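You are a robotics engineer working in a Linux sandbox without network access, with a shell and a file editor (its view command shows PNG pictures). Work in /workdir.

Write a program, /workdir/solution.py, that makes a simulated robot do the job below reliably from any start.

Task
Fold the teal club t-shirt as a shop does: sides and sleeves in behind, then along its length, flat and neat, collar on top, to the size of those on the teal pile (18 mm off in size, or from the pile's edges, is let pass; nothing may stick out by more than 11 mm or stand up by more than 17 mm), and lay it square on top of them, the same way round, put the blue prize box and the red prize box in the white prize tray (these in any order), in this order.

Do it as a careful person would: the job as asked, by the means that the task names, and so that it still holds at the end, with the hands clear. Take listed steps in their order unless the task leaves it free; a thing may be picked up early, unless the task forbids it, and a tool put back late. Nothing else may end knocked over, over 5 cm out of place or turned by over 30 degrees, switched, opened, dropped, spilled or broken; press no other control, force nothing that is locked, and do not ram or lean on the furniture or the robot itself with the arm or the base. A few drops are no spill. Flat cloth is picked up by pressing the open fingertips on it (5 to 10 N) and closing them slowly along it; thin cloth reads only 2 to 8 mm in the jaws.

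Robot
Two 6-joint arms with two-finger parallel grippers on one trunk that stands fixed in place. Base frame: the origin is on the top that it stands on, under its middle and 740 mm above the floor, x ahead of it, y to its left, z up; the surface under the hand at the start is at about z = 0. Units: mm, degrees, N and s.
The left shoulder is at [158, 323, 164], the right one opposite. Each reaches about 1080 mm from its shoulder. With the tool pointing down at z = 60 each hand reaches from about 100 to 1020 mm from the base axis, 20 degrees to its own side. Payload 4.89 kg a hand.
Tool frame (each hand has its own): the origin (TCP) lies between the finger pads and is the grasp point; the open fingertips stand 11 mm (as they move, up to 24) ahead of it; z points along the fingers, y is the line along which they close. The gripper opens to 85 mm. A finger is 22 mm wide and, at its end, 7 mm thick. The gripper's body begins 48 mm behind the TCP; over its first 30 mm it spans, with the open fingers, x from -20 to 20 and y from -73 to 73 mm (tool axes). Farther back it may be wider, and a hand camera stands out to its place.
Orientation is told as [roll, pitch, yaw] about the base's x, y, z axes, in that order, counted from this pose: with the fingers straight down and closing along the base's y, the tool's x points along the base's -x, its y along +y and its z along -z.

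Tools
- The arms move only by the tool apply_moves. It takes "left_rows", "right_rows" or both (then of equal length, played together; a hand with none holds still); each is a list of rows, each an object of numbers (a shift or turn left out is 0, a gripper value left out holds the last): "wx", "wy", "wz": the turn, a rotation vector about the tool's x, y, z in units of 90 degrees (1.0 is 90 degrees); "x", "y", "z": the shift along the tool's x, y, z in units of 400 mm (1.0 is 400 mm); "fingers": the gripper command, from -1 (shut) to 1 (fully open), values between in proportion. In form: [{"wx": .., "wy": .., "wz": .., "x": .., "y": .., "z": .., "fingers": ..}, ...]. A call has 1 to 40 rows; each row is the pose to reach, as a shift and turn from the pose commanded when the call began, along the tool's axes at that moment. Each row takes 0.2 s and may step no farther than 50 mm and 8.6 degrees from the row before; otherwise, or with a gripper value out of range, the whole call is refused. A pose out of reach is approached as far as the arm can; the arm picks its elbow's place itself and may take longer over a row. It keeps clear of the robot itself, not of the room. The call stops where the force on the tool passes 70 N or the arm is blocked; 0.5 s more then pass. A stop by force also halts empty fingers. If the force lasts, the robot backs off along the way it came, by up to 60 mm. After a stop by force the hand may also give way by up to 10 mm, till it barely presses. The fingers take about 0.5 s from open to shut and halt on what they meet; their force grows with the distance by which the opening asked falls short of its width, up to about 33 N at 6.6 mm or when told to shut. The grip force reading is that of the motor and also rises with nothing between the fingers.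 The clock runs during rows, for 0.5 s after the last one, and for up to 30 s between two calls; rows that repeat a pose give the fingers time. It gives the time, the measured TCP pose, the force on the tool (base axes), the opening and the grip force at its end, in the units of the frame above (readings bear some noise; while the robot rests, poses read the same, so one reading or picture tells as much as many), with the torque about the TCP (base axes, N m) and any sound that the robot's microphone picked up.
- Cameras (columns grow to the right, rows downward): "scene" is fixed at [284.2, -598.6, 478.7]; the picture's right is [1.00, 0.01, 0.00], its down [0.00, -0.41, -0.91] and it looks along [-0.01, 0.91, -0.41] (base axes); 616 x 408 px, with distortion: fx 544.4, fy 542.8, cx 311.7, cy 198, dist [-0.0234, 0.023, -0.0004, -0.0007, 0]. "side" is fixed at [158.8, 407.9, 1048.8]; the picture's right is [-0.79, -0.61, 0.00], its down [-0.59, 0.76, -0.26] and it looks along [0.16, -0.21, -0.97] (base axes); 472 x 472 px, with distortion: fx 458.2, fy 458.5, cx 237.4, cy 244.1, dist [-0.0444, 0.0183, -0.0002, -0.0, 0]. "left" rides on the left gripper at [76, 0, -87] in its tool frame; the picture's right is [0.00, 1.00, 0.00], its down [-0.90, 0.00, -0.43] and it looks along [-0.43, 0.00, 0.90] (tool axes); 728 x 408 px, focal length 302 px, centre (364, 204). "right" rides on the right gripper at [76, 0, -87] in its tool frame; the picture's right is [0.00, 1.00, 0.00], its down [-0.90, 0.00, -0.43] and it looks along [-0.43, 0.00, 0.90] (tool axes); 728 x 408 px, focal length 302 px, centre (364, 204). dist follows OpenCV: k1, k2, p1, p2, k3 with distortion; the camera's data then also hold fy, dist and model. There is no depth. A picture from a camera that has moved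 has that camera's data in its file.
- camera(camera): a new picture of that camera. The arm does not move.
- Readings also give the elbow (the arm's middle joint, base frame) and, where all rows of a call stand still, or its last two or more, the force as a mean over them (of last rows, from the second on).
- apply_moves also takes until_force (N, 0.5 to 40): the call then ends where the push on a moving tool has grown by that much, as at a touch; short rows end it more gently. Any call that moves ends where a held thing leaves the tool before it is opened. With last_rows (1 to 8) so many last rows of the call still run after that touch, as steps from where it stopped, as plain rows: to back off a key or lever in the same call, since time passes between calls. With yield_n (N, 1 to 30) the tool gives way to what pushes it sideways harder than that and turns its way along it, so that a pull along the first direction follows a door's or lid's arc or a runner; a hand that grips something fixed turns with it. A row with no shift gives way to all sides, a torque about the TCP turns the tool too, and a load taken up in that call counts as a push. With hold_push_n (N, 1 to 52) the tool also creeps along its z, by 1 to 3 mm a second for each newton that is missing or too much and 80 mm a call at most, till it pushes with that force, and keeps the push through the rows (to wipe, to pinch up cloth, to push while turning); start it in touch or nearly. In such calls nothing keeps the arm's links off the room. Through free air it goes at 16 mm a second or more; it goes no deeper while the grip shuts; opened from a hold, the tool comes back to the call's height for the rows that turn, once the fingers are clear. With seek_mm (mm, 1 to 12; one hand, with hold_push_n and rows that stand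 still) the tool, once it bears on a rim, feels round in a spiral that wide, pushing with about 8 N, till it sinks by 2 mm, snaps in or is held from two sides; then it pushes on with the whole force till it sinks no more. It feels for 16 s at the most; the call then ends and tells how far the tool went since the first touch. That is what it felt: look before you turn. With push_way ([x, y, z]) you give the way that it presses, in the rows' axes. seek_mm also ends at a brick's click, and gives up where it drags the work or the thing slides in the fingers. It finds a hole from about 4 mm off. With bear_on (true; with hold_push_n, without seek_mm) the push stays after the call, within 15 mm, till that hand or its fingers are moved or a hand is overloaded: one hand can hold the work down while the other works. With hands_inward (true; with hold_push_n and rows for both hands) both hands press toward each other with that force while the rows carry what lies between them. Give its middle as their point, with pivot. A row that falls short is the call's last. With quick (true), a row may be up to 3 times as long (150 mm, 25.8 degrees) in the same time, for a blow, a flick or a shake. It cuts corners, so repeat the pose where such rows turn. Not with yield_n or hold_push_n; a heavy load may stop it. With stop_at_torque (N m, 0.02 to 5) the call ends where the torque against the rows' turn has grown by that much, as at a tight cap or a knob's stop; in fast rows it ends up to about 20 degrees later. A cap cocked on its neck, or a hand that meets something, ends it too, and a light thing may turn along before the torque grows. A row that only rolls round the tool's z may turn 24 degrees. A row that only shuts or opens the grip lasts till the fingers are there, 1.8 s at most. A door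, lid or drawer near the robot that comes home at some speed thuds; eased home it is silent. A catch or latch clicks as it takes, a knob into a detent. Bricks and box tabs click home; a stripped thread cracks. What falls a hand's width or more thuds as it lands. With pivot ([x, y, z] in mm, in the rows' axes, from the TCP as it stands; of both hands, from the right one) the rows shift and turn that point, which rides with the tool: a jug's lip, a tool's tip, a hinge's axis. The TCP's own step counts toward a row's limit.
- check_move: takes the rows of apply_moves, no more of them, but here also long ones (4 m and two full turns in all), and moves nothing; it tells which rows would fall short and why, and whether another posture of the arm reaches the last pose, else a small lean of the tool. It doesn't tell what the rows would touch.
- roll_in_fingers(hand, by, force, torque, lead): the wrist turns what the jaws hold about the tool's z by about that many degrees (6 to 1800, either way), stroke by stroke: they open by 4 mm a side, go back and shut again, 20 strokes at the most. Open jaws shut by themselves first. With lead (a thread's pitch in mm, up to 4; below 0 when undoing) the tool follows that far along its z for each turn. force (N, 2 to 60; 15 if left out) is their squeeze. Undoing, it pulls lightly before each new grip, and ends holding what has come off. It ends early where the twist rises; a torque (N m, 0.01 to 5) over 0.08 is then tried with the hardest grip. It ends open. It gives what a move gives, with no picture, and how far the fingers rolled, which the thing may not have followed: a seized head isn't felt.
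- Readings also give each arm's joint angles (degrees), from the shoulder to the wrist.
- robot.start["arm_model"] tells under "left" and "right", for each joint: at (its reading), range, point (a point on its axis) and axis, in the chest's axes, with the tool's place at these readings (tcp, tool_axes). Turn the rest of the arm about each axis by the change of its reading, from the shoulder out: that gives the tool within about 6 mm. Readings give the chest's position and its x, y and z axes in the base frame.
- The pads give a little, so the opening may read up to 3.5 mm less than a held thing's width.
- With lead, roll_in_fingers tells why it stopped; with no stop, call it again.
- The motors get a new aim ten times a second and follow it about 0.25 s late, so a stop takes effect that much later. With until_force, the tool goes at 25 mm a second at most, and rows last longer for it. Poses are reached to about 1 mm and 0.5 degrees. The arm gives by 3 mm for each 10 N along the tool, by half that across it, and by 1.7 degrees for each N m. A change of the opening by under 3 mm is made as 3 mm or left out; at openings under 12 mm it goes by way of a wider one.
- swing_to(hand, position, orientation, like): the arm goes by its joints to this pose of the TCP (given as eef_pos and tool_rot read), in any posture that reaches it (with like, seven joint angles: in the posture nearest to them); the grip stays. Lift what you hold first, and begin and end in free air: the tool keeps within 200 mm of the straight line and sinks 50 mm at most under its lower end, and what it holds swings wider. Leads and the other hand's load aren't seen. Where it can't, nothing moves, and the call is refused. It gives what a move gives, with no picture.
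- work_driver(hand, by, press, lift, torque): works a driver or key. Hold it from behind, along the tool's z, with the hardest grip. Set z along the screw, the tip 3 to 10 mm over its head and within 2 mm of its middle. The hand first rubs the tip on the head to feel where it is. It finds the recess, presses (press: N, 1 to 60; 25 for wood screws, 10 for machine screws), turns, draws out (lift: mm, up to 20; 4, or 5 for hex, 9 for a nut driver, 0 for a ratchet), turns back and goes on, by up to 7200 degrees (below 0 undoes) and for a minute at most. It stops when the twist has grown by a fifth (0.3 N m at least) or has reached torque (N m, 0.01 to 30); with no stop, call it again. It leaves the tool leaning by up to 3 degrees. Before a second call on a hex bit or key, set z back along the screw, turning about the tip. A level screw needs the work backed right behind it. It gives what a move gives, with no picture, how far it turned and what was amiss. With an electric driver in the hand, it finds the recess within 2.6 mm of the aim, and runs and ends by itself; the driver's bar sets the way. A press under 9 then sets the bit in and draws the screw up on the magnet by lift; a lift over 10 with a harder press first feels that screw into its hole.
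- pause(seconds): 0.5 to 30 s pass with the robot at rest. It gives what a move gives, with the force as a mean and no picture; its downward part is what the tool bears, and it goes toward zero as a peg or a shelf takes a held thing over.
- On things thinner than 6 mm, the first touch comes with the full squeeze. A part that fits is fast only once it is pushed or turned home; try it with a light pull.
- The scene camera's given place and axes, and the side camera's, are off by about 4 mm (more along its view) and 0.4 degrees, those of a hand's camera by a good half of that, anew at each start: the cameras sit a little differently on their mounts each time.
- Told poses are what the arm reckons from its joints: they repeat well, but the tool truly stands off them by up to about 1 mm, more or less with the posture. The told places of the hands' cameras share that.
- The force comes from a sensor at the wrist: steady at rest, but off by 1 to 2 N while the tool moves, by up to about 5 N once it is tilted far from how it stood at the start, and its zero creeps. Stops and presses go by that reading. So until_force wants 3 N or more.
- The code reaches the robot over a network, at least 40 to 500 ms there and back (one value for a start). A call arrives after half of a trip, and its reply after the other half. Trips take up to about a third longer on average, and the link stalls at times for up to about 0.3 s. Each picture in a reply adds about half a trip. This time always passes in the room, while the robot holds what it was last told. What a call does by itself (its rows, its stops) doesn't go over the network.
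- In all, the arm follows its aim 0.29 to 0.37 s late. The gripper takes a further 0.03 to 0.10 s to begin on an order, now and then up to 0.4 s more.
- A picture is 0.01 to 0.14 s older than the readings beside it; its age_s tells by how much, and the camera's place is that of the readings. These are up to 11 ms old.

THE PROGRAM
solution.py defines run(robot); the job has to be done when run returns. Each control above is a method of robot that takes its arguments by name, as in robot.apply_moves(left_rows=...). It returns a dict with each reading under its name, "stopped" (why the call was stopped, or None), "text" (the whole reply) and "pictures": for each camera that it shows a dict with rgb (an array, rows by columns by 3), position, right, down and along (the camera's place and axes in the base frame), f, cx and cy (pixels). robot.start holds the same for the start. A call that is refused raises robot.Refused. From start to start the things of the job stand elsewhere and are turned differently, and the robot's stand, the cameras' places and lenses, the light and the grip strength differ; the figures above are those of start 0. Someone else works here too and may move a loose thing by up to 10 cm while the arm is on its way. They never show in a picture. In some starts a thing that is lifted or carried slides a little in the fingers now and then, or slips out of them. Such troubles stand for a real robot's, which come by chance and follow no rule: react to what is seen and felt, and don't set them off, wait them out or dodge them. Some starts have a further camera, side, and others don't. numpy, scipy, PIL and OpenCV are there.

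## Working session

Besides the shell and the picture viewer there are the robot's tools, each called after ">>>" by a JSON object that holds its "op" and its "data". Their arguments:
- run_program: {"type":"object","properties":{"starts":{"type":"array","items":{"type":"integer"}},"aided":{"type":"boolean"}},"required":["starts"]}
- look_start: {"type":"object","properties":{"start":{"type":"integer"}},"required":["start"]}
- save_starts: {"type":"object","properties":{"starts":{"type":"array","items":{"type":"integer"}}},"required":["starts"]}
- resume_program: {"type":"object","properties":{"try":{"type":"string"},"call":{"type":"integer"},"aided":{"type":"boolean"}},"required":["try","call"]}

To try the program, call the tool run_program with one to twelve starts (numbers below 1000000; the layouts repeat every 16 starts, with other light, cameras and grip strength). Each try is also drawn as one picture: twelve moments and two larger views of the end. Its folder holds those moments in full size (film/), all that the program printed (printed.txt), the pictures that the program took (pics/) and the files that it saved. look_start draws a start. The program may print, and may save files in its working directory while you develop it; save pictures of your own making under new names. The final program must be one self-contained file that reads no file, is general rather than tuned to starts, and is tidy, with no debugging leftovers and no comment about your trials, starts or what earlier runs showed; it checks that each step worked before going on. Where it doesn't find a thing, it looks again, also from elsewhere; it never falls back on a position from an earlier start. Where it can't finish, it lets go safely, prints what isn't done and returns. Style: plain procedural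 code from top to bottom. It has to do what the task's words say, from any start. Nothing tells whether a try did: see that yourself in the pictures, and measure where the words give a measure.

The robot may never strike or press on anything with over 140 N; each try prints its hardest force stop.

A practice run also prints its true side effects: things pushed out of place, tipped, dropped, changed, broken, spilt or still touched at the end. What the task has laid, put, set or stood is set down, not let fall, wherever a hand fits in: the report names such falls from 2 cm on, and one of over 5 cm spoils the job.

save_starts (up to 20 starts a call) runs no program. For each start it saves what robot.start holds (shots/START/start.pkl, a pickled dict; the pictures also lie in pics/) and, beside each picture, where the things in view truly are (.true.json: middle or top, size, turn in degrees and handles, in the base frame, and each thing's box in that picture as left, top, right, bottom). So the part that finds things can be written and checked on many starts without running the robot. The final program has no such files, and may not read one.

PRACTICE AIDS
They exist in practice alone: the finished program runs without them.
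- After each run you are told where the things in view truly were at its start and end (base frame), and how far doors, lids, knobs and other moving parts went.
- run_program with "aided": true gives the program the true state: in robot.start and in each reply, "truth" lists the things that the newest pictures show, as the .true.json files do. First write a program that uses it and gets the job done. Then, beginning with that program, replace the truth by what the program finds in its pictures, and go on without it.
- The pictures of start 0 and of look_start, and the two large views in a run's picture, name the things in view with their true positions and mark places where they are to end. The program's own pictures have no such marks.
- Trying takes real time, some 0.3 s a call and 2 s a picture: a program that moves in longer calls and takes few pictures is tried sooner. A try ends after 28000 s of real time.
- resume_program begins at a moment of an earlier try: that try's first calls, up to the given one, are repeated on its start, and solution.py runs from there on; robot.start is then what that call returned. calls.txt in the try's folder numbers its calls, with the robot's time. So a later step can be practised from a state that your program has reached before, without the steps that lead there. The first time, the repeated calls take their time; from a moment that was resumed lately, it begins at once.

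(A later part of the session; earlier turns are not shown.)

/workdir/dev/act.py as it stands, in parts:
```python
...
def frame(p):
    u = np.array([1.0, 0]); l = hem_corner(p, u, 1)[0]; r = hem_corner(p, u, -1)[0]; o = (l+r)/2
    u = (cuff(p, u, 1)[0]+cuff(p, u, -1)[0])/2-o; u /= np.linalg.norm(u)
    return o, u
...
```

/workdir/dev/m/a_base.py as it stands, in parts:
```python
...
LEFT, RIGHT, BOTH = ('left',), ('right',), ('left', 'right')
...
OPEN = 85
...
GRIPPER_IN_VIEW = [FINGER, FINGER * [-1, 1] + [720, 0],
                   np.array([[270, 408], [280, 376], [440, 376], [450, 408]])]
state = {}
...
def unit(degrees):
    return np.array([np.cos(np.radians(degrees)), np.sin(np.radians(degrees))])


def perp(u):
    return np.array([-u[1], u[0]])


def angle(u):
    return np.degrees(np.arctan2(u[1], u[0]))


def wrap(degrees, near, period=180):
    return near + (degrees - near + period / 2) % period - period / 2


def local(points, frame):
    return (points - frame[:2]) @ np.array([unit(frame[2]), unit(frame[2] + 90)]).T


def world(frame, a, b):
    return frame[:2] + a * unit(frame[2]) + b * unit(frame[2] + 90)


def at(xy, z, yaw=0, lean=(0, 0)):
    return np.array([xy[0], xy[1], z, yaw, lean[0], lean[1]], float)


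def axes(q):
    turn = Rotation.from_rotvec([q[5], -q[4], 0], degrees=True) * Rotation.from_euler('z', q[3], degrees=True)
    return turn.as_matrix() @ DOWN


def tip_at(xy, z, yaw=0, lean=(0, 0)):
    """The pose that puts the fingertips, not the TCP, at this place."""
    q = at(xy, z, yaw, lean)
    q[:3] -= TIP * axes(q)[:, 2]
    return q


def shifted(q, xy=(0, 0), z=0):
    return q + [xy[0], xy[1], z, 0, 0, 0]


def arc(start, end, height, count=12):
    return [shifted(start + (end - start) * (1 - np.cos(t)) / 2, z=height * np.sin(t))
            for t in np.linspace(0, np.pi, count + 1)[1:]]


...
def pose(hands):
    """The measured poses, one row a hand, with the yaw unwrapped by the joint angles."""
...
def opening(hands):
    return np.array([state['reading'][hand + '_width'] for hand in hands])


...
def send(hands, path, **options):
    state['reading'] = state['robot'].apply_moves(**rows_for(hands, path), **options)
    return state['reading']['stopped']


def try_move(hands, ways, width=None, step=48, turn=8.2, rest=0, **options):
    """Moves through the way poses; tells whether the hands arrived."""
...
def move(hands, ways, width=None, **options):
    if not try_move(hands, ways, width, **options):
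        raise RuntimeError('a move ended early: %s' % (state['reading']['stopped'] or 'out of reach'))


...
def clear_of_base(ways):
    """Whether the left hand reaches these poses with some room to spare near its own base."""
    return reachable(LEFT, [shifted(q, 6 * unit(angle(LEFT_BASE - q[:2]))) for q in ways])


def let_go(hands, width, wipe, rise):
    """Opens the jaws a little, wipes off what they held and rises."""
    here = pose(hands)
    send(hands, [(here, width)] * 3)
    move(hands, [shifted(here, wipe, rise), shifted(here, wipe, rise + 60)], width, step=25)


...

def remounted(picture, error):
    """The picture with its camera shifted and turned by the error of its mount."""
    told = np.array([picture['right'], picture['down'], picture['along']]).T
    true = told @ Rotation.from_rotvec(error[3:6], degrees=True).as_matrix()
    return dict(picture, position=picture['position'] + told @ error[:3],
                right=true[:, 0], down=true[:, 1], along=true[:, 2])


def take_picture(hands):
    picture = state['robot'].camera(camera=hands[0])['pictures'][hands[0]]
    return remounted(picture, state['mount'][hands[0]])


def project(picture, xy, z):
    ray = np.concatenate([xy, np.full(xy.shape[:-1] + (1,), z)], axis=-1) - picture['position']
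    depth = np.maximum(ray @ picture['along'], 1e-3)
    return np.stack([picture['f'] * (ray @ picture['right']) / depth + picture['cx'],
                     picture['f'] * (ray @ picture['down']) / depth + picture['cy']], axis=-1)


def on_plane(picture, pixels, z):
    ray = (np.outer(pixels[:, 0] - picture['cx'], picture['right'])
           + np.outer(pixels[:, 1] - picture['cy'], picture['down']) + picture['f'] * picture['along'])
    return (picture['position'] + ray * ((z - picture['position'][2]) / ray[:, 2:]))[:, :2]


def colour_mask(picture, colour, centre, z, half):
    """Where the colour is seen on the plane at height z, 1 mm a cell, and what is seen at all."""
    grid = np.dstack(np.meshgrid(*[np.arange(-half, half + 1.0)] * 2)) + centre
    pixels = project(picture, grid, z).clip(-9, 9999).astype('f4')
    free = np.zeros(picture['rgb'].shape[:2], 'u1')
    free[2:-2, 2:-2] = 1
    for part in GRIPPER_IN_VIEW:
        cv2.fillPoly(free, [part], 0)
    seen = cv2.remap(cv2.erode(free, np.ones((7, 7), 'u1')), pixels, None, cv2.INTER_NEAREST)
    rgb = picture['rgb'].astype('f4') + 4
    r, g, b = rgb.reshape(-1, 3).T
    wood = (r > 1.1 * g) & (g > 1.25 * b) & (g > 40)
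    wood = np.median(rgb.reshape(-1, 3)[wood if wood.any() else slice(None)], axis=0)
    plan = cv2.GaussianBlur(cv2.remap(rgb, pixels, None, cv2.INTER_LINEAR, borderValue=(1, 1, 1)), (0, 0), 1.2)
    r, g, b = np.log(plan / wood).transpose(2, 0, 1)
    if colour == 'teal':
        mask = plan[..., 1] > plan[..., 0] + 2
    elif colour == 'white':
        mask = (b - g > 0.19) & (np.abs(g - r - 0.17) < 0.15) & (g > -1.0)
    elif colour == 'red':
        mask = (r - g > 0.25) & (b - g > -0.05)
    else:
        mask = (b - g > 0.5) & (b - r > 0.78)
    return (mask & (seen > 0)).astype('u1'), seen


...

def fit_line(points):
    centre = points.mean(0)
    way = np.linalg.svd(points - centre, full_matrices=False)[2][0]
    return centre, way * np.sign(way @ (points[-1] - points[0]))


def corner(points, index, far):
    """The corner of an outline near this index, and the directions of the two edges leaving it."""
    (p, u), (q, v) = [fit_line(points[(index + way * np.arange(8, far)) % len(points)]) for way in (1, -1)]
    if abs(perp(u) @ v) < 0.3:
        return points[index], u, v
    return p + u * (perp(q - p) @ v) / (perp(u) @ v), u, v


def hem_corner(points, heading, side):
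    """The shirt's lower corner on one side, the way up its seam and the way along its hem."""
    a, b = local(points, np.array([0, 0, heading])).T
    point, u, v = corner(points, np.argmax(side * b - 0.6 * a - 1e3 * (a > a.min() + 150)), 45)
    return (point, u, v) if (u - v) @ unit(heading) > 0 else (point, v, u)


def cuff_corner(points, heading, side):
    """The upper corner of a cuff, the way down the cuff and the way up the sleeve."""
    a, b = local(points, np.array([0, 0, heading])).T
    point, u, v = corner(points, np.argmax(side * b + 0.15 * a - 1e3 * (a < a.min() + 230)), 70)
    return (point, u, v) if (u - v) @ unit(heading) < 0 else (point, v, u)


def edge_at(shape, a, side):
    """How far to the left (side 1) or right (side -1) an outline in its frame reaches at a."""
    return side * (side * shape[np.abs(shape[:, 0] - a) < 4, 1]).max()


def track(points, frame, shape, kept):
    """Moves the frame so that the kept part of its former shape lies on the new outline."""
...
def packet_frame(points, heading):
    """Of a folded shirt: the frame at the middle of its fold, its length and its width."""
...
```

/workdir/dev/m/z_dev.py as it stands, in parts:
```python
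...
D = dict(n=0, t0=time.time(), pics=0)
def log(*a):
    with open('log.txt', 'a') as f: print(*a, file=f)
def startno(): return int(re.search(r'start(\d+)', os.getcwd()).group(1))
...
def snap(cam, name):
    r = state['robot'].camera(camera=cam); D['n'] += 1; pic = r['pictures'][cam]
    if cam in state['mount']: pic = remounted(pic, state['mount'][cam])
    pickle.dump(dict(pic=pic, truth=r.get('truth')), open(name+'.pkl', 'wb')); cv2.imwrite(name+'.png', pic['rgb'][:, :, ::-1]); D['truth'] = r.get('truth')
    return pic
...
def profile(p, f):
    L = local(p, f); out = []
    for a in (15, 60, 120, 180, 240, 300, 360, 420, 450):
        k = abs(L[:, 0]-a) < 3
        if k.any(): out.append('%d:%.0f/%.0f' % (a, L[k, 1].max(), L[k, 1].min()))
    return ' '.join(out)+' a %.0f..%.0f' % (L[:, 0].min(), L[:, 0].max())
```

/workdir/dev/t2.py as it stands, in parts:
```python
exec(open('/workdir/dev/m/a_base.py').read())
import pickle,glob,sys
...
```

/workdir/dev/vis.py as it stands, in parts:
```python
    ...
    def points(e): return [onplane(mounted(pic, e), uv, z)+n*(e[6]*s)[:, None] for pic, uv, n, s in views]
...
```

View /workdir/v/t.png

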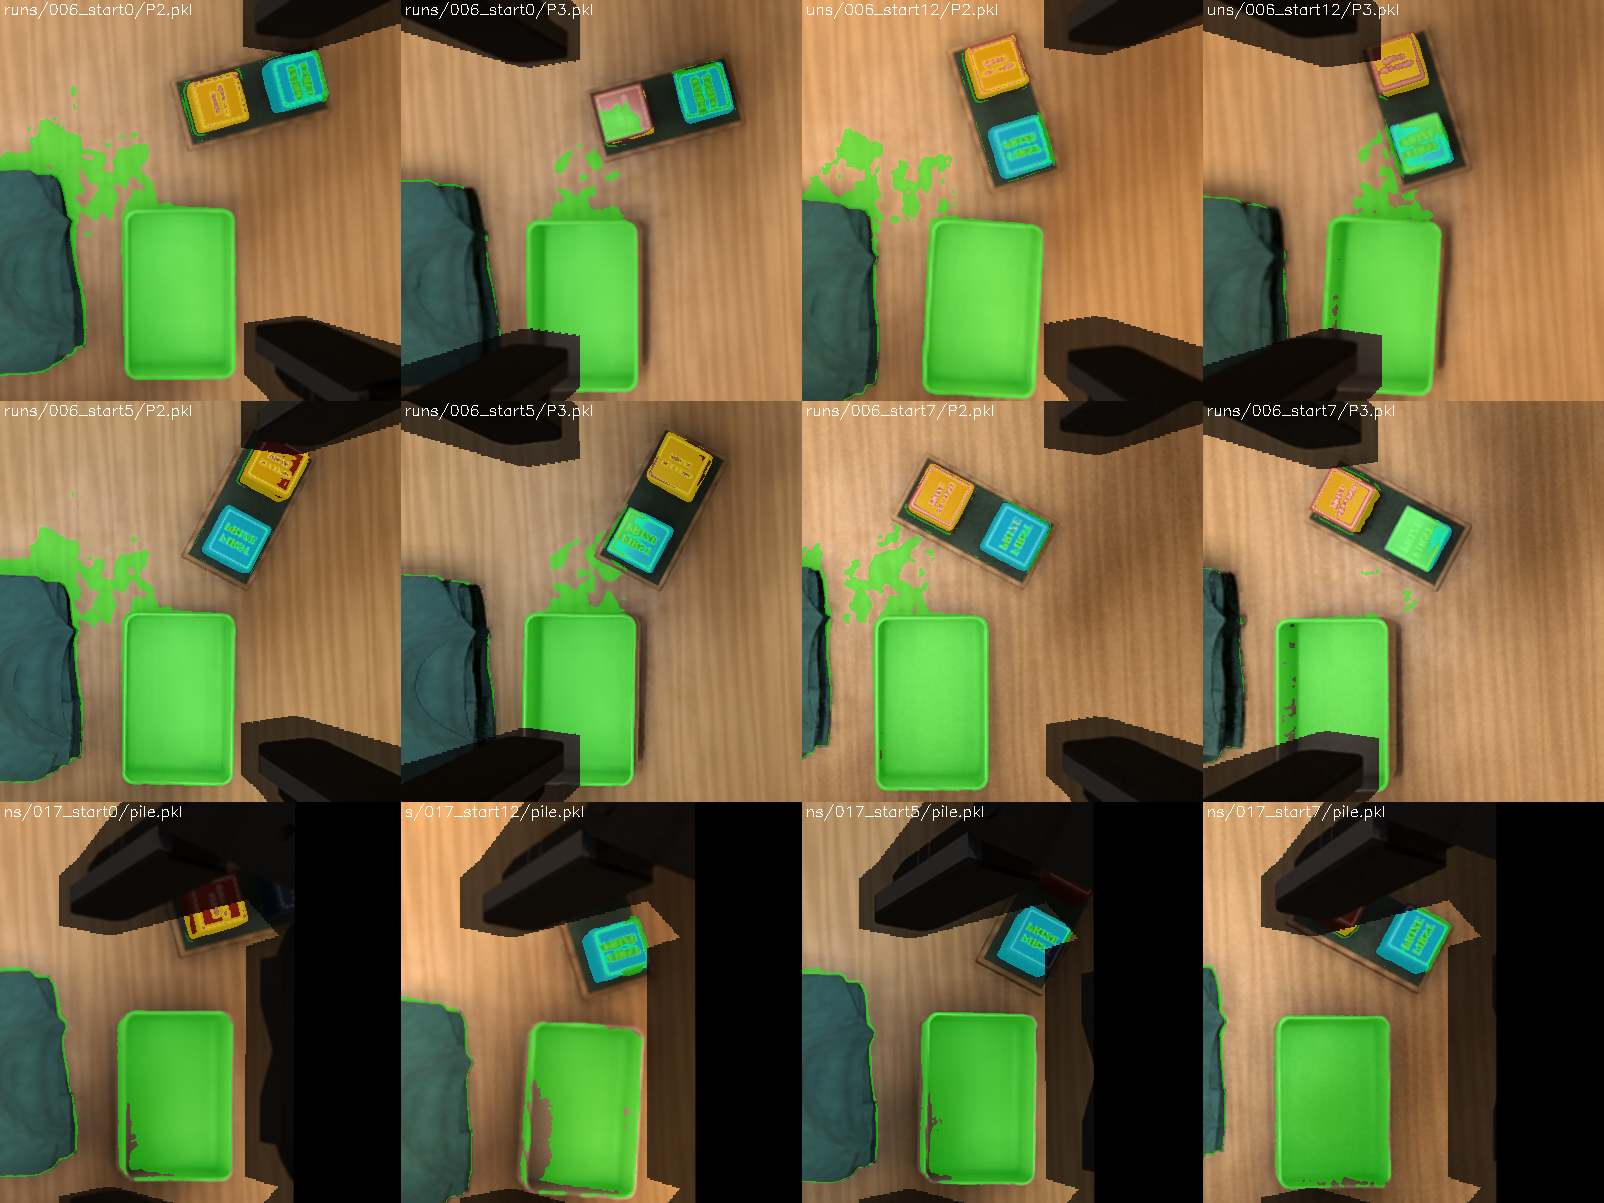

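```bash
cd /workdir/dev; python3 - <<'E'
import re
s=open('m/a_base.py').read()
a=s.index('def remounted'); b=s.index('def project')
s=s[:a]+'''def take_picture(hands):
    """A new picture, with the camera's place corrected by the known error of its mount."""
    picture = state['robot'].camera(camera=hands[0])['pictures'][hands[0]]
    right, down = state['mount'][hands[0]]
    return dict(picture, position=picture['position'] + right * picture['right'] + down * picture['down'])


def calibrate(hands, first, second):
    """Corrects a camera's mount by where it saw one thing in two (picture, xy) views from opposite sides."""
    across = [np.array([picture['right'][:2], picture['down'][:2]]).T for picture, _ in (first, second)]
    error = np.linalg.solve(across[0] - across[1], second[1] - first[1])
    if np.linalg.norm(error) < 12:
        state['mount'][hands[0]] = state['mount'][hands[0]] + error


'''+s[b:]
a=s.index('def on_plane'); b=s.index('def colour_mask'); s=s[:a]+s[b:]
a=s.index('def colour_mask'); b=s.index('def fit_line')
s=s[:a]+'''def square_grid(half):
    return np.dstack(np.meshgrid(*[np.arange(-half, half + 1.0)] * 2))


def colour_mask(picture, colour, centre, z, half, gaps):
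    """Where the colour is seen on the plane at height z, 1 mm a cell, and what is seen at all."""
    pixels = project(picture, square_grid(half) + centre, z).clip(-9, 9999).astype('f4')
    free = np.zeros(picture['rgb'].shape[:2], 'u1')
    free[2:-2, 2:-2] = 1
    for part in GRIPPER_IN_VIEW:
        cv2.fillPoly(free, [part], 0)
    seen = cv2.remap(cv2.erode(free, np.ones((7, 7), 'u1')), pixels, None, cv2.INTER_NEAREST)
    rgb = picture['rgb'].astype('f4') + 4
    r, g, b = rgb.reshape(-1, 3).T
    woody = (r > 1.1 * g) & (g > 1.25 * b) & (g > 40)
    wood = np.median(rgb.reshape(-1, 3)[woody if woody.any() else slice(None)], axis=0)
    plan = cv2.GaussianBlur(cv2.remap(rgb, pixels, None, cv2.INTER_LINEAR, borderValue=(1, 1, 1)), (0, 0), 1.2)
    r, g, b = np.log(plan / wood).transpose(2, 0, 1)
    mask = {'teal': plan[..., 1] > plan[..., 0] + 2,
            'white': (b - g > 0.18) & (np.abs(g - r - 0.17) < 0.15) & (g > -1.0),
            'red': (r - g > 0.22) & (b - g > -0.05),
            'blue': (b - g > 0.48) & (b - r > 0.75)}[colour].astype('u1') * seen
    mask = cv2.morphologyEx(mask, cv2.MORPH_CLOSE, cv2.getStructuringElement(cv2.MORPH_ELLIPSE, (gaps, gaps)))
    return cv2.morphologyEx(mask, cv2.MORPH_OPEN, np.ones((3, 3), 'u1')), seen


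def middle(points):
    moments = cv2.moments(points.astype('f4'))
    return np.array([moments['m10'], moments['m01']]) / moments['m00']


def cloth_near(picture, centre, z, gaps=1, half=450):
    """The outline of the piece of teal cloth nearest to centre and the share of it that is a true edge."""
    mask, seen = colour_mask(picture, 'teal', centre, z, half, gaps)
    pieces = cv2.findContours(mask, cv2.RETR_EXTERNAL, cv2.CHAIN_APPROX_NONE)[0]
    pieces = [piece for piece in pieces if cv2.contourArea(piece) > 15000]
    if not pieces:
        return None, 0
    cells = max(pieces, key=lambda piece: cv2.pointPolygonTest(piece, (half, half), True))[:, 0]
    inside = cv2.erode(seen, np.ones((9, 9), 'u1'), borderValue=0)
    return cells - half + np.asarray(centre, float), inside[cells[:, 1], cells[:, 0]].mean()


def block(picture, colour, centre, z, size, reach):
    """The rectangle of this colour and size that fits best within reach of centre: its frame,
    how well it fits where it is seen, and the share of it that is seen."""
    half = int(np.hypot(*size) / 2) + 12
    mask, seen = colour_mask(picture, colour, centre, z, reach + half, 13)
    votes = ((2.0 * mask - 1) * seen).astype('f4')

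    def match(yaw):
        outside = (np.abs(local(square_grid(half), np.array([0, 0, yaw]))) - np.divide(size, 2)).max(2)
        template = (np.clip(-outside / 3, -1, 1) * (np.abs(outside) < 12)).astype('f4')
        _, score, _, (x, y) = cv2.minMaxLoc(cv2.matchTemplate(votes + 0.6 * (1 - seen.astype('f4')) * 0, template, cv2.TM_CCORR))
        visible = (np.abs(template) * seen[y:y + 2 * half + 1, x:x + 2 * half + 1]).sum()
        return score, (np.array([*(centre + [x - reach, y - reach]), yaw]),
                       score / max(visible, 1), visible / np.abs(template).sum())

    rough = max(range(0, 180, 6), key=lambda yaw: match(yaw)[0])
    return max((match(yaw) for yaw in range(rough - 4, rough + 5)), key=lambda found: found[0])[1]


def normals(points):
    along = np.roll(points, -5, 0) - np.roll(points, 5, 0)
    return along[:, ::-1] * [-1, 1] / (np.linalg.norm(along, axis=1, keepdims=True) + 1e-9)


'''.replace(" + 0.6 * (1 - seen.astype('f4')) * 0","")+s[b:]
open('m/a_base.py','w').write(s)
s=open('m/z_dev.py').read()
s=s.replace("    if cam in state['mount']: pic = remounted(pic, state['mount'][cam])\n","    if cam in state['mount']: e = state['mount'][cam]; pic = dict(pic, position=pic['position']+e[0]*pic['right']+e[1]*pic['down'])\n")
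open('m/z_dev.py','w').write(s)
E
cat > t1.py <<'E'
exec(open('/workdir/dev/m/a_base.py').read())
import pickle,glob,json,time
for f in sorted(glob.glob('/workdir/runs/006*/P[123].pkl'))+sorted(glob.glob('/workdir/runs/017*/pile.pkl')):
    d=pickle.load(open(f,'rb')); pic=d['pic']; T={o['name']:o for o in d['truth']}; out=f[14:]; t=time.time()
    for n,c,z,s in (('white prize tray','white',25,(171,113)),('red prize box','red',20,(54,54)),('blue prize box','blue',20,(54,54))):
        b=block(pic,c,np.array([330,120.]),z,s,200)
        out+=' | %s %s %.2f %.2f'%(c,(np.round(b[0][:2]-T[n]['centre'][:2]).tolist(),round(wrap(b[0][2]-T[n]['yaw'],0,90))) if n in T else '?',b[1],b[2])
    print(out,'%.1fs'%(time.time()-t))
for d in sorted(glob.glob('/workdir/runs/01[567]_*')):
    A,B=[pickle.load(open(d+'/%s.pkl'%n,'rb')) for n in 'AB']; T=[o for o in A['truth'] if o['name'].startswith('teal')][0]; c=np.array(T['centre'][:2])
    (p,ea),(q,eb)=cloth_near(A['pic'],c,3),cloth_near(B['pic'],c,3); state['mount']={'left':np.zeros(2)}
    f=np.r_[middle(p),0]; g=track(q,f,local(p,f),np.ones(len(p),bool))
    calibrate(LEFT,(A['pic'],f[:2]),(B['pic'],g[:2])); e=state['mount']['left']; pic=A['pic']; pic=dict(pic,position=pic['position']+e[0]*pic['right']+e[1]*pic['down']); p,_=cloth_near(pic,c,3)
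    P=np.array([hem_corner(p,0,-1)[0],hem_corner(p,0,1)[0],cuff_corner(p,0,1)[0],cuff_corner(p,0,-1)[0]])
    print(d[14:],'%.2f %.2f'%(ea,eb),e.round(1),(middle(q)-f[:2]-(g-f)[:2]).round(1),(P-np.array(T['own_corners'])[:,:2]).round().astype(int).tolist())
E
python3 t1.py
```

```text
006_start0/P1.pkl | white ([-8.0, -7.0], 0) 0.95 0.79 | red ([-11.0, -2.0], 0) 0.95 0.40 | blue ([-237.0, 21.0], 22) 0.97 0.35 0.7s
006_start0/P2.pkl | white ([-1.0, -6.0], -1) 0.83 0.98 | red ([-2.0, -6.0], 0) 0.98 1.00 | blue ([-6.0, -4.0], 0) 0.97 0.89 0.7s
006_start0/P3.pkl | white ([0.0, 7.0], -1) 0.81 0.81 | red ([-71.0, 255.0], 21) 0.98 0.36 | blue ([0.0, 7.0], 0) 0.98 1.00 0.7s
006_start12/P1.pkl | white ([-2.0, 2.0], 1) 0.83 0.77 | red ([-125.0, 42.0], 24) 0.97 0.35 | blue ([-3.0, 3.0], 2) 0.91 0.80 0.7s
006_start12/P2.pkl | white ([0.0, 6.0], 0) 0.84 0.98 | red ([2.0, 2.0], 0) 0.99 1.00 | blue ([1.0, 3.0], 0) 0.99 1.00 0.9s
006_start12/P3.pkl | white ([-4.0, 4.0], 0) 0.77 0.80 | red ([2.0, 0.0], -2) 0.94 0.87 | blue ([-1.0, 0.0], 0) 0.91 1.00 0.7s
006_start5/P1.pkl | white ([-7.0, -1.0], 0) 0.95 0.81 | red ([-213.0, 42.0], -21) 0.96 0.35 | blue ([-9.0, 3.0], 5) 0.93 0.53 0.7s
006_start5/P2.pkl | white ([-1.0, 1.0], 0) 0.85 0.98 | red ([-3.0, 4.0], -1) 0.95 0.76 | blue ([0.0, -1.0], -1) 0.98 1.00 0.8s
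006_start5/P3.pkl | white ([-3.0, 2.0], 0) 0.81 0.80 | red ([-1.0, -1.0], 0) 0.99 1.00 | blue ([-1.0, 0.0], 0) 0.94 1.00 0.8s
006_start7/P1.pkl | white ([0.0, -1.0], 0) 0.95 0.99 | red ([-75.0, 8.0], -21) 0.97 0.35 | blue ([-4.0, 0.0], 0) 0.91 0.74 0.8s
006_start7/P2.pkl | white ([-1.0, 4.0], -1) 0.77 1.00 | red ([-1.0, -2.0], -3) 0.98 1.00 | blue ([0.0, -2.0], -1) 0.99 1.00 0.7s
006_start7/P3.pkl | white ([-3.0, 0.0], -1) 0.96 0.74 | red ([1.0, 2.0], -1) 0.93 0.92 | blue ([34.0, 15.0], -9) 0.50 1.00 0.7s
017_start0/pile.pkl | white ([-4.0, -7.0], 0) 0.96 0.99 | red ([-6.0, -4.0], 0) 0.84 0.49 | blue ([-216.0, 14.0], 22) 0.97 0.35 0.7s
017_start12/pile.pkl | white ([0.0, 3.0], 1) 0.84 0.91 | red ([-107.0, 37.0], 24) 0.97 0.35 | blue ([-1.0, 3.0], 2) 0.92 0.92 0.8s
017_start5/pile.pkl | white ([-3.0, -1.0], 0) 0.96 0.99 | red ([-195.0, 37.0], -21) 0.97 0.35 | blue ([-6.0, 0.0], 2) 0.81 0.73 0.7s
017_start7/pile.pkl | white ([0.0, -1.0], 0) 0.96 0.96 | red ([-55.0, 4.0], -22) 0.97 0.35 | blue ([-2.0, 0.0], -3) 0.95 0.87 0.7s
015_start115 0.86 0.92 [ 1.6 -1.7] [8.1 4.3] [[5, 4], [4, -5], [-15, -1], [-10, -4]]
015_start19 0.86 0.92 [-1.3  0.5] [8.9 5.4] [[1, 4], [0, -1], [-13, 4], [-7, -8]]
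015_start3 0.86 0.92 [-0.2 -0.1] [8.3 4.5] [[3, 3], [2, -2], [-13, 5], [-6, -7]]
015_start35 0.86 0.92 [-2.   0.8] [8.9 4.9] [[3, 3], [2, -3], [-17, 0], [-10, -6]]
015_start51 0.87 0.92 [3.4 2.2] [7.4 3.8] [[2, 1], [0, -5], [-10, 5], [-4, -10]]
015_start67 0.86 0.92 [-0.5  1.5] [8.1 4.2] [[2, 2], [0, -3], [-11, 6], [-7, -8]]
015_start83 0.88 0.92 [-2.3  4.6] [7.4 4.6] [[4, 6], [3, -2], [-8, 4], [-4, -8]]
015_start99 0.87 0.93 [7.8 0.3] [7.2 3.6] [[1, 5], [0, -3], [-14, 4], [-4, -7]]
016_start0 0.85 0.93 [ 4.6 -0.3] [8.2 3.6] [[6, 3], [5, -7], [-11, 1], [-12, 0]]
016_start12 0.89 0.92 [2.3 1.5] [6.7 3.8] [[-2, 4], [-1, 1], [4, 16], [1, -14]]
016_start5 0.90 0.92 [2.4 1.4] [6.2 4.4] [[2, 3], [2, -4], [-3, 8], [-3, -9]]
016_start7 0.90 0.93 [-0.7  3.8] [6.4 4.1] [[2, 3], [2, 0], [4, 13], [-1, -10]]
017_start0 0.86 0.93 [ 4.7 -0.2] [7.7 3.3] [[6, 3], [5, -7], [-10, 2], [-7, -4]]
017_start12 0.89 0.92 [2.2 1.4] [7.4 4.6] [[0, 4], [-1, 1], [4, 16], [3, -15]]
017_start5 0.90 0.93 [2.3 1.1] [6.2 4.3] [[2, 3], [2, -4], [-4, 7], [-4, -8]]
017_start7 0.91 0.93 [-0.9  3.8] [6.3 3.8] [[3, 4], [2, 0], [3, 13], [-3, -9]]
```

```bash
cd /workdir/dev; cat > t3.py <<'E'
exec(open('/workdir/dev/m/a_base.py').read())
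import pickle
ims=[]
for f in ('017_start0/A','017_start0/B','015_start3/A','017_start7/A'):
    im=cv2.imread('/workdir/runs/%s.png'%f); cv2.polylines(im,GRIPPER_IN_VIEW,True,(0,0,255),1); ims.append(im)
cv2.imwrite('/workdir/v/t.png',np.vstack([np.hstack(ims[:2]),np.hstack(ims[2:])]))
E
python3 t3.py
```

```text
(no output)
```

View /workdir/v/t.png

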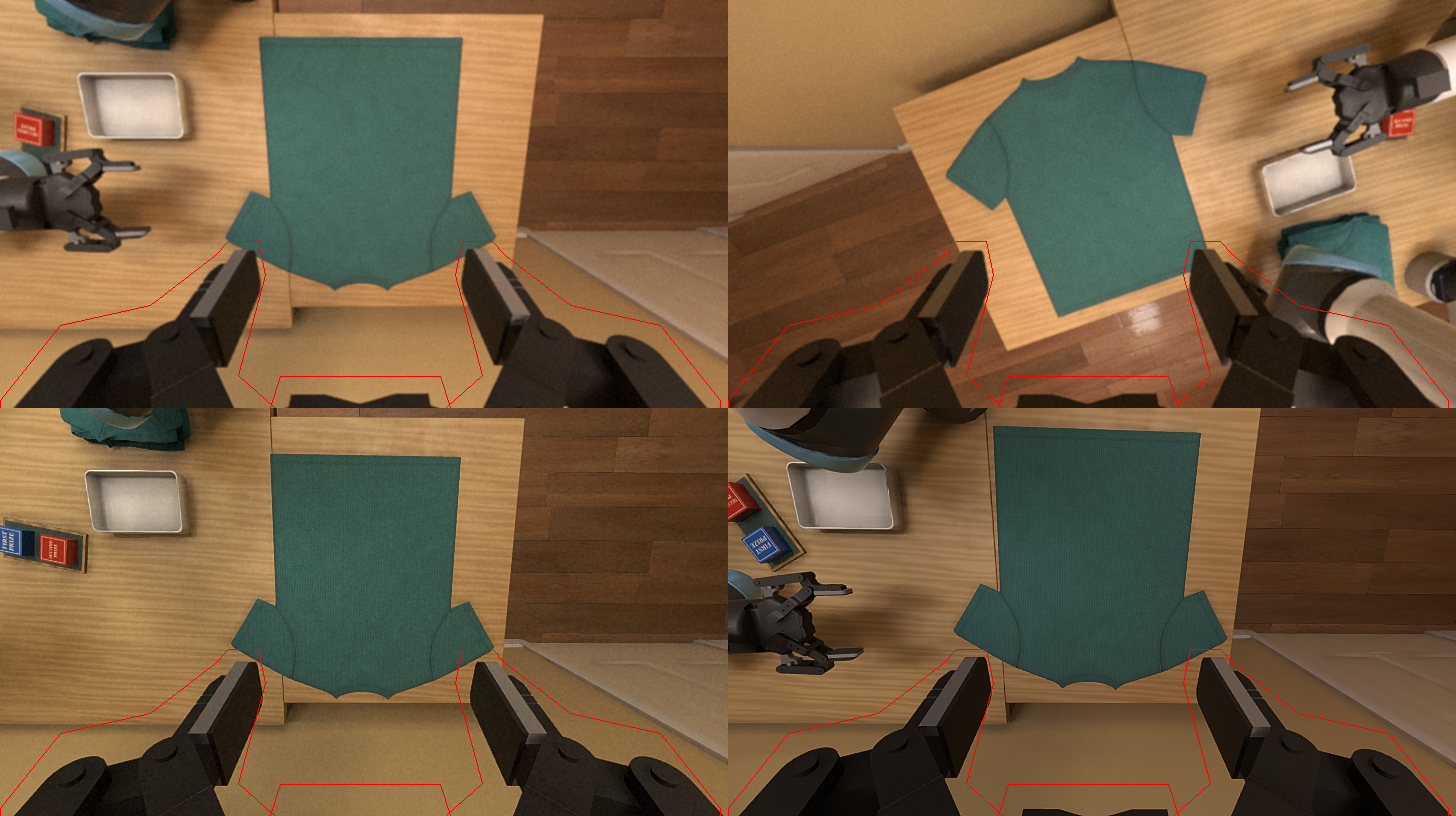

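```bash
cd /workdir/dev; python3 - <<'E'
s=open('m/a_base.py').read()
a=s.index('def corner('); b=s.index('def edge_at')
s=s[:a]+'''def hem_corner(points, frame, side):
    """The shirt's lower corner on one side and the way from there up its seam."""
    a, b = local(points, frame).T
    index = np.argmax(side * b - 0.6 * a - 1e3 * (a > 150))
    lines = [fit_line(points[(index + way * np.arange(8, 55)) % len(points)]) for way in (1, -1)]
    on_seam, way = max(lines, key=lambda line: line[1] @ unit(frame[2]))
    return on_seam + way * (way @ (points[index] - on_seam)), way


def cuff_edge(points, frame, side):
    """The lower end of a cuff, the way from there up the cuff, and the cuff's length."""
    shape = local(points, frame)
    outward = normals(shape) @ unit(side * 120)
    cuff = points[(outward > 0.85) & (side * shape[:, 1] > (side * shape[:, 1]).max() - 80) & (shape[:, 0] > 200)]
    if len(cuff) < 40:
        raise RuntimeError('a cuff cannot be made out')
    centre, way = fit_line(cuff[np.argsort(cuff @ unit(frame[2]))])
    low, high = np.percentile((cuff - centre) @ way, [1, 99]) + [-4, 4]
    return centre + low * way, way, high - low


'''+s[b:]
open('m/a_base.py','w').write(s)
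E
cat > t4.py <<'E'
exec(open('/workdir/dev/m/a_base.py').read())
import pickle,glob
for d in sorted(glob.glob('/workdir/runs/01[567]_*')):
    A=pickle.load(open(d+'/A.pkl','rb')); T=[o for o in A['truth'] if o['name'].startswith('teal')][0]; c=np.array(T['centre'][:2])
    p,e=cloth_near(A['pic'],c,3); m=middle(p); C=np.array(T['own_corners'])[:,:2]; f=np.r_[(C[0]+C[1])/2,angle((C[2]+C[3]-C[0]-C[1]))]
    print(d[14:],local(m,f).round(),np.round(normals(p)[np.argmax(p[:,0]*0+p[:,1]*(abs(p[:,0]-300)<20))],1),[(local(x[0],f).round().tolist(),round(angle(x[1])-f[2]),round(x[2])) for x in (cuff_edge(p,f,1),cuff_edge(p,f,-1))],[(local(x[0],f).round().tolist(),round(angle(x[1])-f[2])) for x in (hem_corner(p,f,1),hem_corner(p,f,-1))])
E
python3 t4.py
```

```text
015_start115 [250.  -4.] [-0.  1.] [([280.0, 230.0], 10, 135), ([280.0, -230.0], -18, 126)] [([9.0, 177.0], -1), ([9.0, -180.0], -1)]
015_start19 [246.  -0.] [-0.  1.] [([278.0, 226.0], 23, 109), ([277.0, -224.0], -22, 119)] [([1.0, 183.0], -1), ([3.0, -178.0], 0)]
015_start3 [248.  -0.] [-0.  1.] [([278.0, 228.0], 19, 113), ([277.0, -226.0], -20, 130)] [([4.0, 181.0], 1), ([4.0, -179.0], 1)]
015_start35 [247.   0.] [-0.  1.] [([277.0, 231.0], 16, 127), ([277.0, -226.0], -18, 127)] [([3.0, 181.0], 0), ([3.0, -177.0], 0)]
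015_start51 [245.  -5.] [-0.  1.] [([275.0, 219.0], 24, 113), ([275.0, -235.0], -14, 134)] [([0.0, 174.0], -1), ([1.0, -185.0], 1)]
015_start67 [246.  -1.] [-0.  1.] [([276.0, 226.0], 21, 113), ([276.0, -231.0], -16, 132)] [([1.0, 180.0], 0), ([3.0, -180.0], 0)]
015_start83 [244.   1.] [-0.  1.] [([275.0, 224.0], 23, 112), ([274.0, -220.0], -25, 114)] [([1.0, 182.0], -1), ([1.0, -175.0], -1)]
015_start99 [246.  -7.] [-0.  1.] [([275.0, 221.0], 18, 132), ([277.0, -239.0], -12, 135)] [([3.0, 172.0], 1), ([4.0, -186.0], 1)]
016_start0 [248.  -6.] [-0.  1.] [([280.0, 215.0], 25, 110), ([280.0, -234.0], -14, 124)] [([8.0, 171.0], 0), ([9.0, -184.0], 0)]
016_start12 [247.  -2.] [-0.  1.] [([279.0, 219.0], 32, 116), ([274.0, -235.0], -15, 139)] [([-1.0, 181.0], -1), ([1.0, -181.0], 0)]
016_start5 [246.  -5.] [-0.  1.] [([277.0, 217.0], 28, 114), ([277.0, -222.0], -29, 116)] [([4.0, 175.0], 0), ([2.0, -182.0], 0)]
016_start7 [245.   0.] [-0.  1.] [([279.0, 220.0], 32, 113), ([274.0, -220.0], -27, 121)] [([1.0, 181.0], 1), ([-0.0, -178.0], 0)]
017_start0 [248.  -6.] [-0.  1.] [([278.0, 229.0], 8, 141), ([280.0, -233.0], -16, 125)] [([6.0, 171.0], 0), ([9.0, -184.0], 0)]
017_start12 [247.  -2.] [-0.  1.] [([280.0, 219.0], 32, 116), ([277.0, -223.0], -30, 116)] [([0.0, 181.0], -1), ([-0.0, -181.0], -1)]
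017_start5 [247.  -5.] [-0.  1.] [([278.0, 220.0], 23, 112), ([278.0, -223.0], -29, 115)] [([4.0, 175.0], 0), ([3.0, -181.0], 0)]
017_start7 [246.   1.] [-0.  1.] [([277.0, 222.0], 30, 114), ([274.0, -218.0], -29, 117)] [([1.0, 183.0], -1), ([1.0, -177.0], 0)]
```

```bash
cd /workdir/dev; python3 - <<'E'
s=open('m/a_base.py').read()
s=s.replace('''    centre, way = fit_line(cuff[np.argsort(cuff @ unit(frame[2]))])
''','''    across = cuff @ unit(frame[2] + side * 120)
    cuff = cuff[np.abs(across - np.percentile(across, 70)) < 14]
    centre, way = fit_line(cuff[np.argsort(cuff @ unit(frame[2]))])
''').replace("outward = normals(shape) @ unit(side * 120)","outward = normals(shape) @ unit(side * 120)")
open('m/a_base.py','w').write(s)
E
python3 t4.py | cut -c1-120
cat > m/b_steps.py <<'E'


# ---------------------------------------------------------------- the pile and the tray

TRAY = (171, 113)             # outside, as seen from above
BOX = (54, 54)
BOX_ON_EDGE = (56, 30)
LEFT_ASIDE = at((300, 780), 340)
RIGHT_ASIDE = at((400, -60), 300)


def look_down(xy, yaw=0):
    """A picture from the right hand's camera, which stands above xy and looks straight down."""
    move(RIGHT, [at(xy + 32 * unit(yaw), 330, yaw, -25 * unit(yaw))], OPEN, rest=2)
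    return take_picture(RIGHT)


def find_pile():
    """The frame at the middle of the top shirt's fold, its length and its width."""
    for stand in ((130, 190), (260, 120), (260, -100)):
        for _ in range(2):
            stand = np.array(stand, float)
            points, edge = cloth_near(look_down(stand), stand, 22, gaps=15, half=320)
            if points is None:
                break
            if edge > 0.97:
                frame, length, width = packet_frame(points, 0)
                if 180 < length < 300 and 160 < width < 270:
                    return frame, length, width
            stand = middle(points) + [50, 0]
    raise RuntimeError('the pile is not to be seen')


def find_block(colour, sizes, z, near):
    """The frame and size of a tray or box, seen aslant so that its top does not glare."""
    for offset in ((-130, 0), (-60, 110), (-60, -110), (40, 0), (-130, -220), (-130, 200)):
        stand = np.maximum(near + offset, (150, -300))
        move(RIGHT, [at(stand + (66, 0), 300, 0, (-8, 0))], OPEN, rest=2)
        found = best_block(take_picture(RIGHT), colour, sizes, z, stand + (130, 0), 240)
        if found:
            return found
    raise RuntimeError('the %s thing is not to be seen' % colour)


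def best_block(picture, colour, sizes, z, centre, reach):
    fits = [(*block(picture, colour, centre, z, size, reach), size) for size in sizes]
    frame, fit, seen, size = max(fits, key=lambda found: found[1] * (found[2] > 0.8))
    return (frame, size) if fit > 0.72 and seen > 0.8 else None


def calibrate_right_camera():
    tray, _ = find_block('white', [TRAY], 25, np.array([320.0, 150.0]))
    views = []
    for yaw in (170, 0):
        picture = look_down(tray[:2], yaw)
        views.append((picture, block(picture, 'white', tray[:2], 35, TRAY, 25)[0][:2]))
    calibrate(RIGHT, *views)


# ---------------------------------------------------------------- folding

ROLL = 17                     # cloth that a side fold takes up in its bend
P = dict(cuff=[(29, 20), (36, 22), (42, 26)], seam=[(29, 20), (36, 22), (42, 26)], slow=(), al=0.65, d=10, tilt=45,
         cuff_wipe=None, seam_a=50, seam_wipe=(30, 5), seam_tilt=0, sleeve_z=12)


def overview(centre, z=3, gaps=1):
    """The outline of the shirt near centre, seen by the left hand from high up."""
    x = min(state['shirt'][0] - 20, centre[0] - 20, 410)
    high = at((x, centre[1]), 490, 0, (-max(9.5 - 0.09 * (centre[0] - 20 - x), 0), 0))
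    here = pose(LEFT)[0]
    move(LEFT, [shifted(high, z=-160)] * int(here[0] > x + 20 and here[2] < 400) + [high], OPEN, rest=2)
    picture = take_picture(LEFT)
    points, _ = cloth_near(picture, centre, z, gaps)
    if points is None:
        raise RuntimeError('the shirt is not to be seen')
    return points, picture


def find_shirt():
    """The frame of the spread shirt, at the middle of its hem; also corrects the left camera's mount."""
    state['shirt'] = np.array([400.0, 640.0])
    for _ in range(2):
        state['shirt'] = middle(overview(state['shirt'])[0]) + (10, 0)
    centre = state['shirt']
    move(LEFT, [at(centre + (20, 0), 520, 160, 15 * unit(-20))], OPEN, rest=2)
    opposite = take_picture(LEFT)
    points, picture = overview(centre)
    frame = np.r_[centre, 0]
    moved = track(cloth_near(opposite, centre, 3)[0], frame, local(points, frame), np.ones(len(points), bool))
    calibrate(LEFT, (picture, frame[:2]), (opposite, moved[:2]))
    points, _ = overview(centre)
    frame = np.r_[centre - (260, 0), 0]
    for _ in range(2):
        hem = (hem_corner(points, frame, 1)[0] + hem_corner(points, frame, -1)[0]) / 2
        cuffs = (cuff_edge(points, frame, 1)[0] + cuff_edge(points, frame, -1)[0]) / 2
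        frame = np.r_[hem, angle(cuffs - hem)]
    state['outline'], state['frame'] = points, frame


def look_again(kept):
    """Looks at the shirt anew and follows its frame by the part of the outline that was left alone."""
    shape = local(state['outline'], state['frame'])
    state['outline'], _ = overview(state['shirt'])
    state['frame'] = track(state['outline'], state['frame'], shape, kept(*shape.T))
    return local(state['outline'], state['frame'])


def pinch(q, width):
    """Presses the open fingertips on the cloth and shuts them; tells whether they hold both layers."""
    move(LEFT, [shifted(q, z=50), q], width)
    here = pose(LEFT)[0]
    closing = [width] * 5 + list(P['slow']) + [0] * 2
    send(LEFT, [(here, w) for w in closing], hold_push_n=8, push_way=[float(-x) for x in axes(here)[2]])
    if 2.7 < opening(LEFT)[0] < 12:
        return True
    let_go(LEFT, width, (0, 0), 15)
    return False


def fold_sleeve(side, fold):
    """Turns a sleeve, and the side below it, in over the line b = fold."""
    for width, inset in P['cuff']:
        frame = state['frame']
        low, way, length = cuff_edge(state['outline'], frame, side)
        inward = -side * perp(way)
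        spot = low + P['al'] * length * way + inset * inward
        if pinch(tip_at(spot, 7, angle(way)), width):
            break
        look_again(lambda a, b: side * b < 60)
    else:
        raise RuntimeError('a cuff could not be pinched')
    a, b = local(spot + width / 2 * inward, frame)
    outward = unit(frame[2] + side * 60)
    end = tip_at(world(frame, a + P['d'], 2 * fold - b + side * ROLL), P['sleeve_z'] + 4 * (side < 0),
                 frame[2] - side * 30, P['tilt'] * outward)
    move(LEFT, arc(pose(LEFT)[0], end, 95), step=30)
    take_picture(LEFT)
    if P['cuff_wipe']:
        let_go(LEFT, 20, -P['cuff_wipe'][0] * outward, P['cuff_wipe'][1])
    else:
        back = -30 * axes(end)[:, 2]
        let_go(LEFT, 20, back[:2], back[2])


def fold_side(side, fold, half_body):
    """Turns the lower end of a side in over the line b = fold."""
    for width, inset in P['seam']:
        frame = state['frame']
        point, way = hem_corner(state['outline'], frame, side)
        yaw = angle(way) + 180 * (side < 0)
        if side < 0:
            move(LEFT, [at((340, 570), 200, yaw)], width)
        for further, tilt in ((0, 0), (0, 12), (0, 22), (0, 30), (15, 32), (30, 32)):
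            a, lean, z = P['seam_a'] + further, -tilt * unit(frame[2]), 11 * np.sin(np.radians(tilt))
            start = tip_at(point + a * way - side * inset * perp(way), 7 + z, yaw, lean)
            b = 2 * fold - side * (half_body - inset - width / 2 - ROLL)
            end = tip_at(world(frame, a, b), 9 + z, wrap(frame[2], yaw), lean + P['seam_tilt'] * unit(frame[2] + side * 90))
            if clear_of_base([shifted(start, z=50), shifted(start, z=-7)] + arc(start, end, 42, 4)):
                break
        if pinch(start, width):
            break
        look_again(lambda a, b: side * b < 60)
    else:
        raise RuntimeError('a side could not be pinched')
    move(LEFT, arc(pose(LEFT)[0], end, 42, 10), step=30)
    take_picture(LEFT)
    let_go(LEFT, 20, -P['seam_wipe'][0] * unit(frame[2] + side * 90), P['seam_wipe'][1])


def fold_sides(width):
    shape = local(state['outline'], state['frame'])
    half_body = (edge_at(shape, 120, 1) - edge_at(shape, 120, -1)) / 2
    fold_sleeve(1, width / 2)
    shape = look_again(lambda a, b: b < 60)
    fold_side(1, edge_at(shape, 50, -1) + half_body + width / 2, half_body)
    shape = look_again(lambda a, b: b < 60)
    fold_sleeve(-1, np.clip(edge_at(shape, 340, 1) - width, -width / 2 - 12, -width / 2 + 12))
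    shape = look_again(lambda a, b: b > -50)
    fold_side(-1, np.clip(edge_at(shape, 50, 1) - width, -width / 2 - 15, -width / 2 + 15), half_body)
    return look_again(lambda a, b: b > -50)


# ---------------------------------------------------------------- the prize boxes

GRASP_Z, CARRY_Z = 32, 74


def take_box(colour, near, other):
    """Takes a box by two sides that are clear of the other box; returns the hand's yaw."""
    for _ in range(4):
        box, size = find_block(colour, [BOX, BOX_ON_EDGE], 20, near)
        near = box[:2]
        yaws = [wrap(box[2], 45)] + [wrap(box[2] + 90, 45)] * (size == BOX)
        yaw = max(yaws, key=lambda yaw: abs(unit(yaw) @ (other - near)))
        move(RIGHT, [at(near, 110, yaw)], OPEN, rest=2)
        found = best_block(take_picture(RIGHT), colour, [size], 20, near, 25)
        if not found:
            continue
        box = found[0]
        grasp = at(box[:2], GRASP_Z + 14 * (size != BOX), wrap(box[2], yaw, 90))
        move(RIGHT, [shifted(grasp, z=36)], 78)
        if try_move(RIGHT, [grasp], 78, step=6, until_force=8):
            send(RIGHT, [(grasp, 0)] * 3)
            if 18 < opening(RIGHT)[0] < 58 and try_move(RIGHT, [shifted(grasp, z=CARRY_Z - GRASP_Z)], step=15):
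                if opening(RIGHT)[0] > 18:
                    return True
        release_box()
    return False


def release_box():
    here = pose(RIGHT)[0]
    width = min(max(opening(RIGHT)[0], 50) + 14, OPEN)
    send(RIGHT, [(here, width)] * 3)
    move(RIGHT, [shifted(here, z=40), at(here[:2], 160, here[3])], width, step=20)


def in_tray(box, tray):
    return bool(np.all(np.abs(local(box[:2], tray)) < np.divide(TRAY, 2) - 18))


def put_box_in_tray(colour, other_colour):
    near = np.array([350.0, 60.0])
    for _ in range(5):
        tray, _ = find_block('white', [TRAY], 25, np.array([320.0, 170.0]))
        box, _ = find_block(colour, [BOX, BOX_ON_EDGE], 20, near)
        other, _ = find_block(other_colour, [BOX, BOX_ON_EDGE], 20, near)
        if in_tray(box, tray):
            return
        near = box[:2]
        if not take_box(colour, near, other[:2]):
            break
        tray[2] = wrap(tray[2], 90)
        end = -np.sign(local(other[:2], tray)[0]) if in_tray(other, tray) else 1
        here = pose(RIGHT)[0]
        above = at(world(tray, 40 * end, 0), here[2], tray[2])
        if try_move(RIGHT, [above], step=25, turn=6, rest=1) and opening(RIGHT)[0] > 18:
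            take_picture(RIGHT)
            try_move(RIGHT, [shifted(above, z=-56)], step=4, until_force=4)
        release_box()
        near = tray[:2]
    raise RuntimeError('the %s box could not be put in the tray' % colour)
E
cat > m/x1.py <<'E'
_look_again = look_again
def look_again(kept):
    s = _look_again(kept); log('FRAME', state['frame'].round(1), profile(state['outline'], state['frame'])); return s
_pinch = pinch
def pinch(q, width):
    move(LEFT, [shifted(q, z=50)], width); snap('left', 'hover%03d' % D['n'])
    ok = _pinch(q, width); log('PINCH', width, ok); return ok
def run(robot):
    state.update(robot=robot, reading=robot.start, mount={'left': np.zeros(2), 'right': np.zeros(2)})
    k = [1, 2, 4, 6, 7, 10, 11, 13].index(startno() % 16)
    more = [(29, 20), (36, 22)]
    P.update([dict(cuff=[(22, 9)]+more, seam=[(22, 9)]+more, slow=(17, 12), seam_wipe=(25, 3)),
              dict(cuff=[(24, 14)]+more, seam=[(24, 14)]+more, seam_wipe=(25, 5)),
              dict(tilt=0, cuff_wipe=(45, 2), seam_wipe=(35, 5)),
              dict(d=0, tilt=35, cuff_wipe=(45, 2), seam_a=30, seam_wipe=(25, 10)),
              dict(d=20, al=0.85, seam_a=70, seam_wipe=(35, 5)),
              dict(cuff=[(29, 15)]+more, seam=[(29, 15)]+more, seam_tilt=20, seam_wipe=(25, 5)),
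              dict(cuff=[(20, 13)]+more, seam=[(20, 13)]+more, seam_wipe=(20, 8)),
              dict(cuff_wipe=(30, 0), seam=[(38, 24)]+more, seam_wipe=(40, 5))][k])
    log(P)
    try:
        move(LEFT, [LEFT_ASIDE], OPEN)
        calibrate_right_camera(); log('MOUNT', state['mount'])
        pile, length, width = find_pile()
        T = max((o for o in D['truth'] if o['name'].startswith('folded')), key=lambda o: o['centre'][2])
        log('PILE', T, local(pile[:2], np.r_[T['centre'][:2], T['yaw']+90]).round(1), round(pile[2]-T['yaw']-90, 1), length, width)
        move(RIGHT, [RIGHT_ASIDE])
        find_shirt(); log('MOUNT', state['mount'], 'FRAME', state['frame'], profile(state['outline'], state['frame']))
        fold_sides(210)
    except RuntimeError as e:
        log('FAIL', e); print('FAIL', e)
    log('BASE', D['n'], {k: v.tolist() for k, v in state['mount'].items()}, state['frame'].tolist(), state['shirt'].tolist())
    try:
        move(LEFT, [shifted(pose(LEFT)[0], z=40), LEFT_ASIDE], OPEN)
        put_box_in_tray('blue', 'red'); put_box_in_tray('red', 'blue')
    except RuntimeError as e:
        log('FAIL', e); print('FAIL', e)
E
cat > mk2.sh <<'E'
#!/bin/bash
cd /workdir/dev/m; cat a_base.py b_steps.py z_dev.py "$@" > /workdir/solution.py; python3 -m py_compile /workdir/solution.py && rm -rf /workdir/__pycache__
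E
chmod +x mk2.sh; ./mk2.sh x1.py; python3 -m pyflakes ../solution.py 2>&1 | head
```

```text
015_start115 [250.  -4.] [-0.  1.] [([283.0, 215.0], 32, 108), ([283.0, -221.0], -32, 114)] [([9.0, 177.0], -1), ([9.0, 
015_start19 [246.  -0.] [-0.  1.] [([280.0, 221.0], 32, 110), ([280.0, -218.0], -32, 115)] [([1.0, 183.0], -1), ([3.0, -
015_start3 [248.  -0.] [-0.  1.] [([280.0, 220.0], 32, 111), ([280.0, -218.0], -32, 117)] [([4.0, 181.0], 1), ([4.0, -17
015_start35 [247.   0.] [-0.  1.] [([280.0, 220.0], 32, 107), ([280.0, -217.0], -32, 115)] [([3.0, 181.0], 0), ([3.0, -1
015_start51 [245.  -5.] [-0.  1.] [([277.0, 214.0], 32, 114), ([278.0, -223.0], -32, 116)] [([0.0, 174.0], -1), ([1.0, -
015_start67 [246.  -1.] [-0.  1.] [([278.0, 219.0], 32, 114), ([279.0, -220.0], -32, 116)] [([1.0, 180.0], 0), ([3.0, -1
015_start83 [244.   1.] [-0.  1.] [([277.0, 219.0], 32, 114), ([276.0, -216.0], -32, 114)] [([1.0, 182.0], -1), ([1.0, -
015_start99 [246.  -7.] [-0.  1.] [([278.0, 211.0], 32, 113), ([280.0, -225.0], -32, 115)] [([3.0, 172.0], 1), ([4.0, -1
016_start0 [248.  -6.] [-0.  1.] [([282.0, 212.0], 32, 111), ([284.0, -223.0], -32, 110)] [([8.0, 171.0], 0), ([9.0, -18
016_start12 [247.  -2.] [-0.  1.] [([279.0, 219.0], 32, 116), ([277.0, -222.0], -32, 117)] [([-1.0, 181.0], -1), ([1.0, 
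016_start5 [246.  -5.] [-0.  1.] [([278.0, 214.0], 32, 114), ([278.0, -221.0], -32, 115)] [([4.0, 175.0], 0), ([2.0, -18
016_start7 [245.   0.] [-0.  1.] [([279.0, 220.0], 32, 113), ([276.0, -217.0], -32, 116)] [([1.0, 181.0], 1), ([-0.0, -1
017_start0 [248.  -6.] [-0.  1.] [([280.0, 211.0], 32, 112), ([283.0, -223.0], -32, 114)] [([6.0, 171.0], 0), ([9.0, -18
017_start12 [247.  -2.] [-0.  1.] [([280.0, 219.0], 32, 116), ([278.0, -221.0], -32, 116)] [([0.0, 181.0], -1), ([-0.0, 
017_start5 [247.  -5.] [-0.  1.] [([280.0, 215.0], 32, 112), ([279.0, -221.0], -32, 114)] [([4.0, 175.0], 0), ([3.0, -18
017_start7 [246.   1.] [-0.  1.] [([278.0, 220.0], 32, 114), ([275.0, -216.0], -32, 116)] [([1.0, 183.0], -1), ([1.0, -1
python3.13: No module named pyflakes
```

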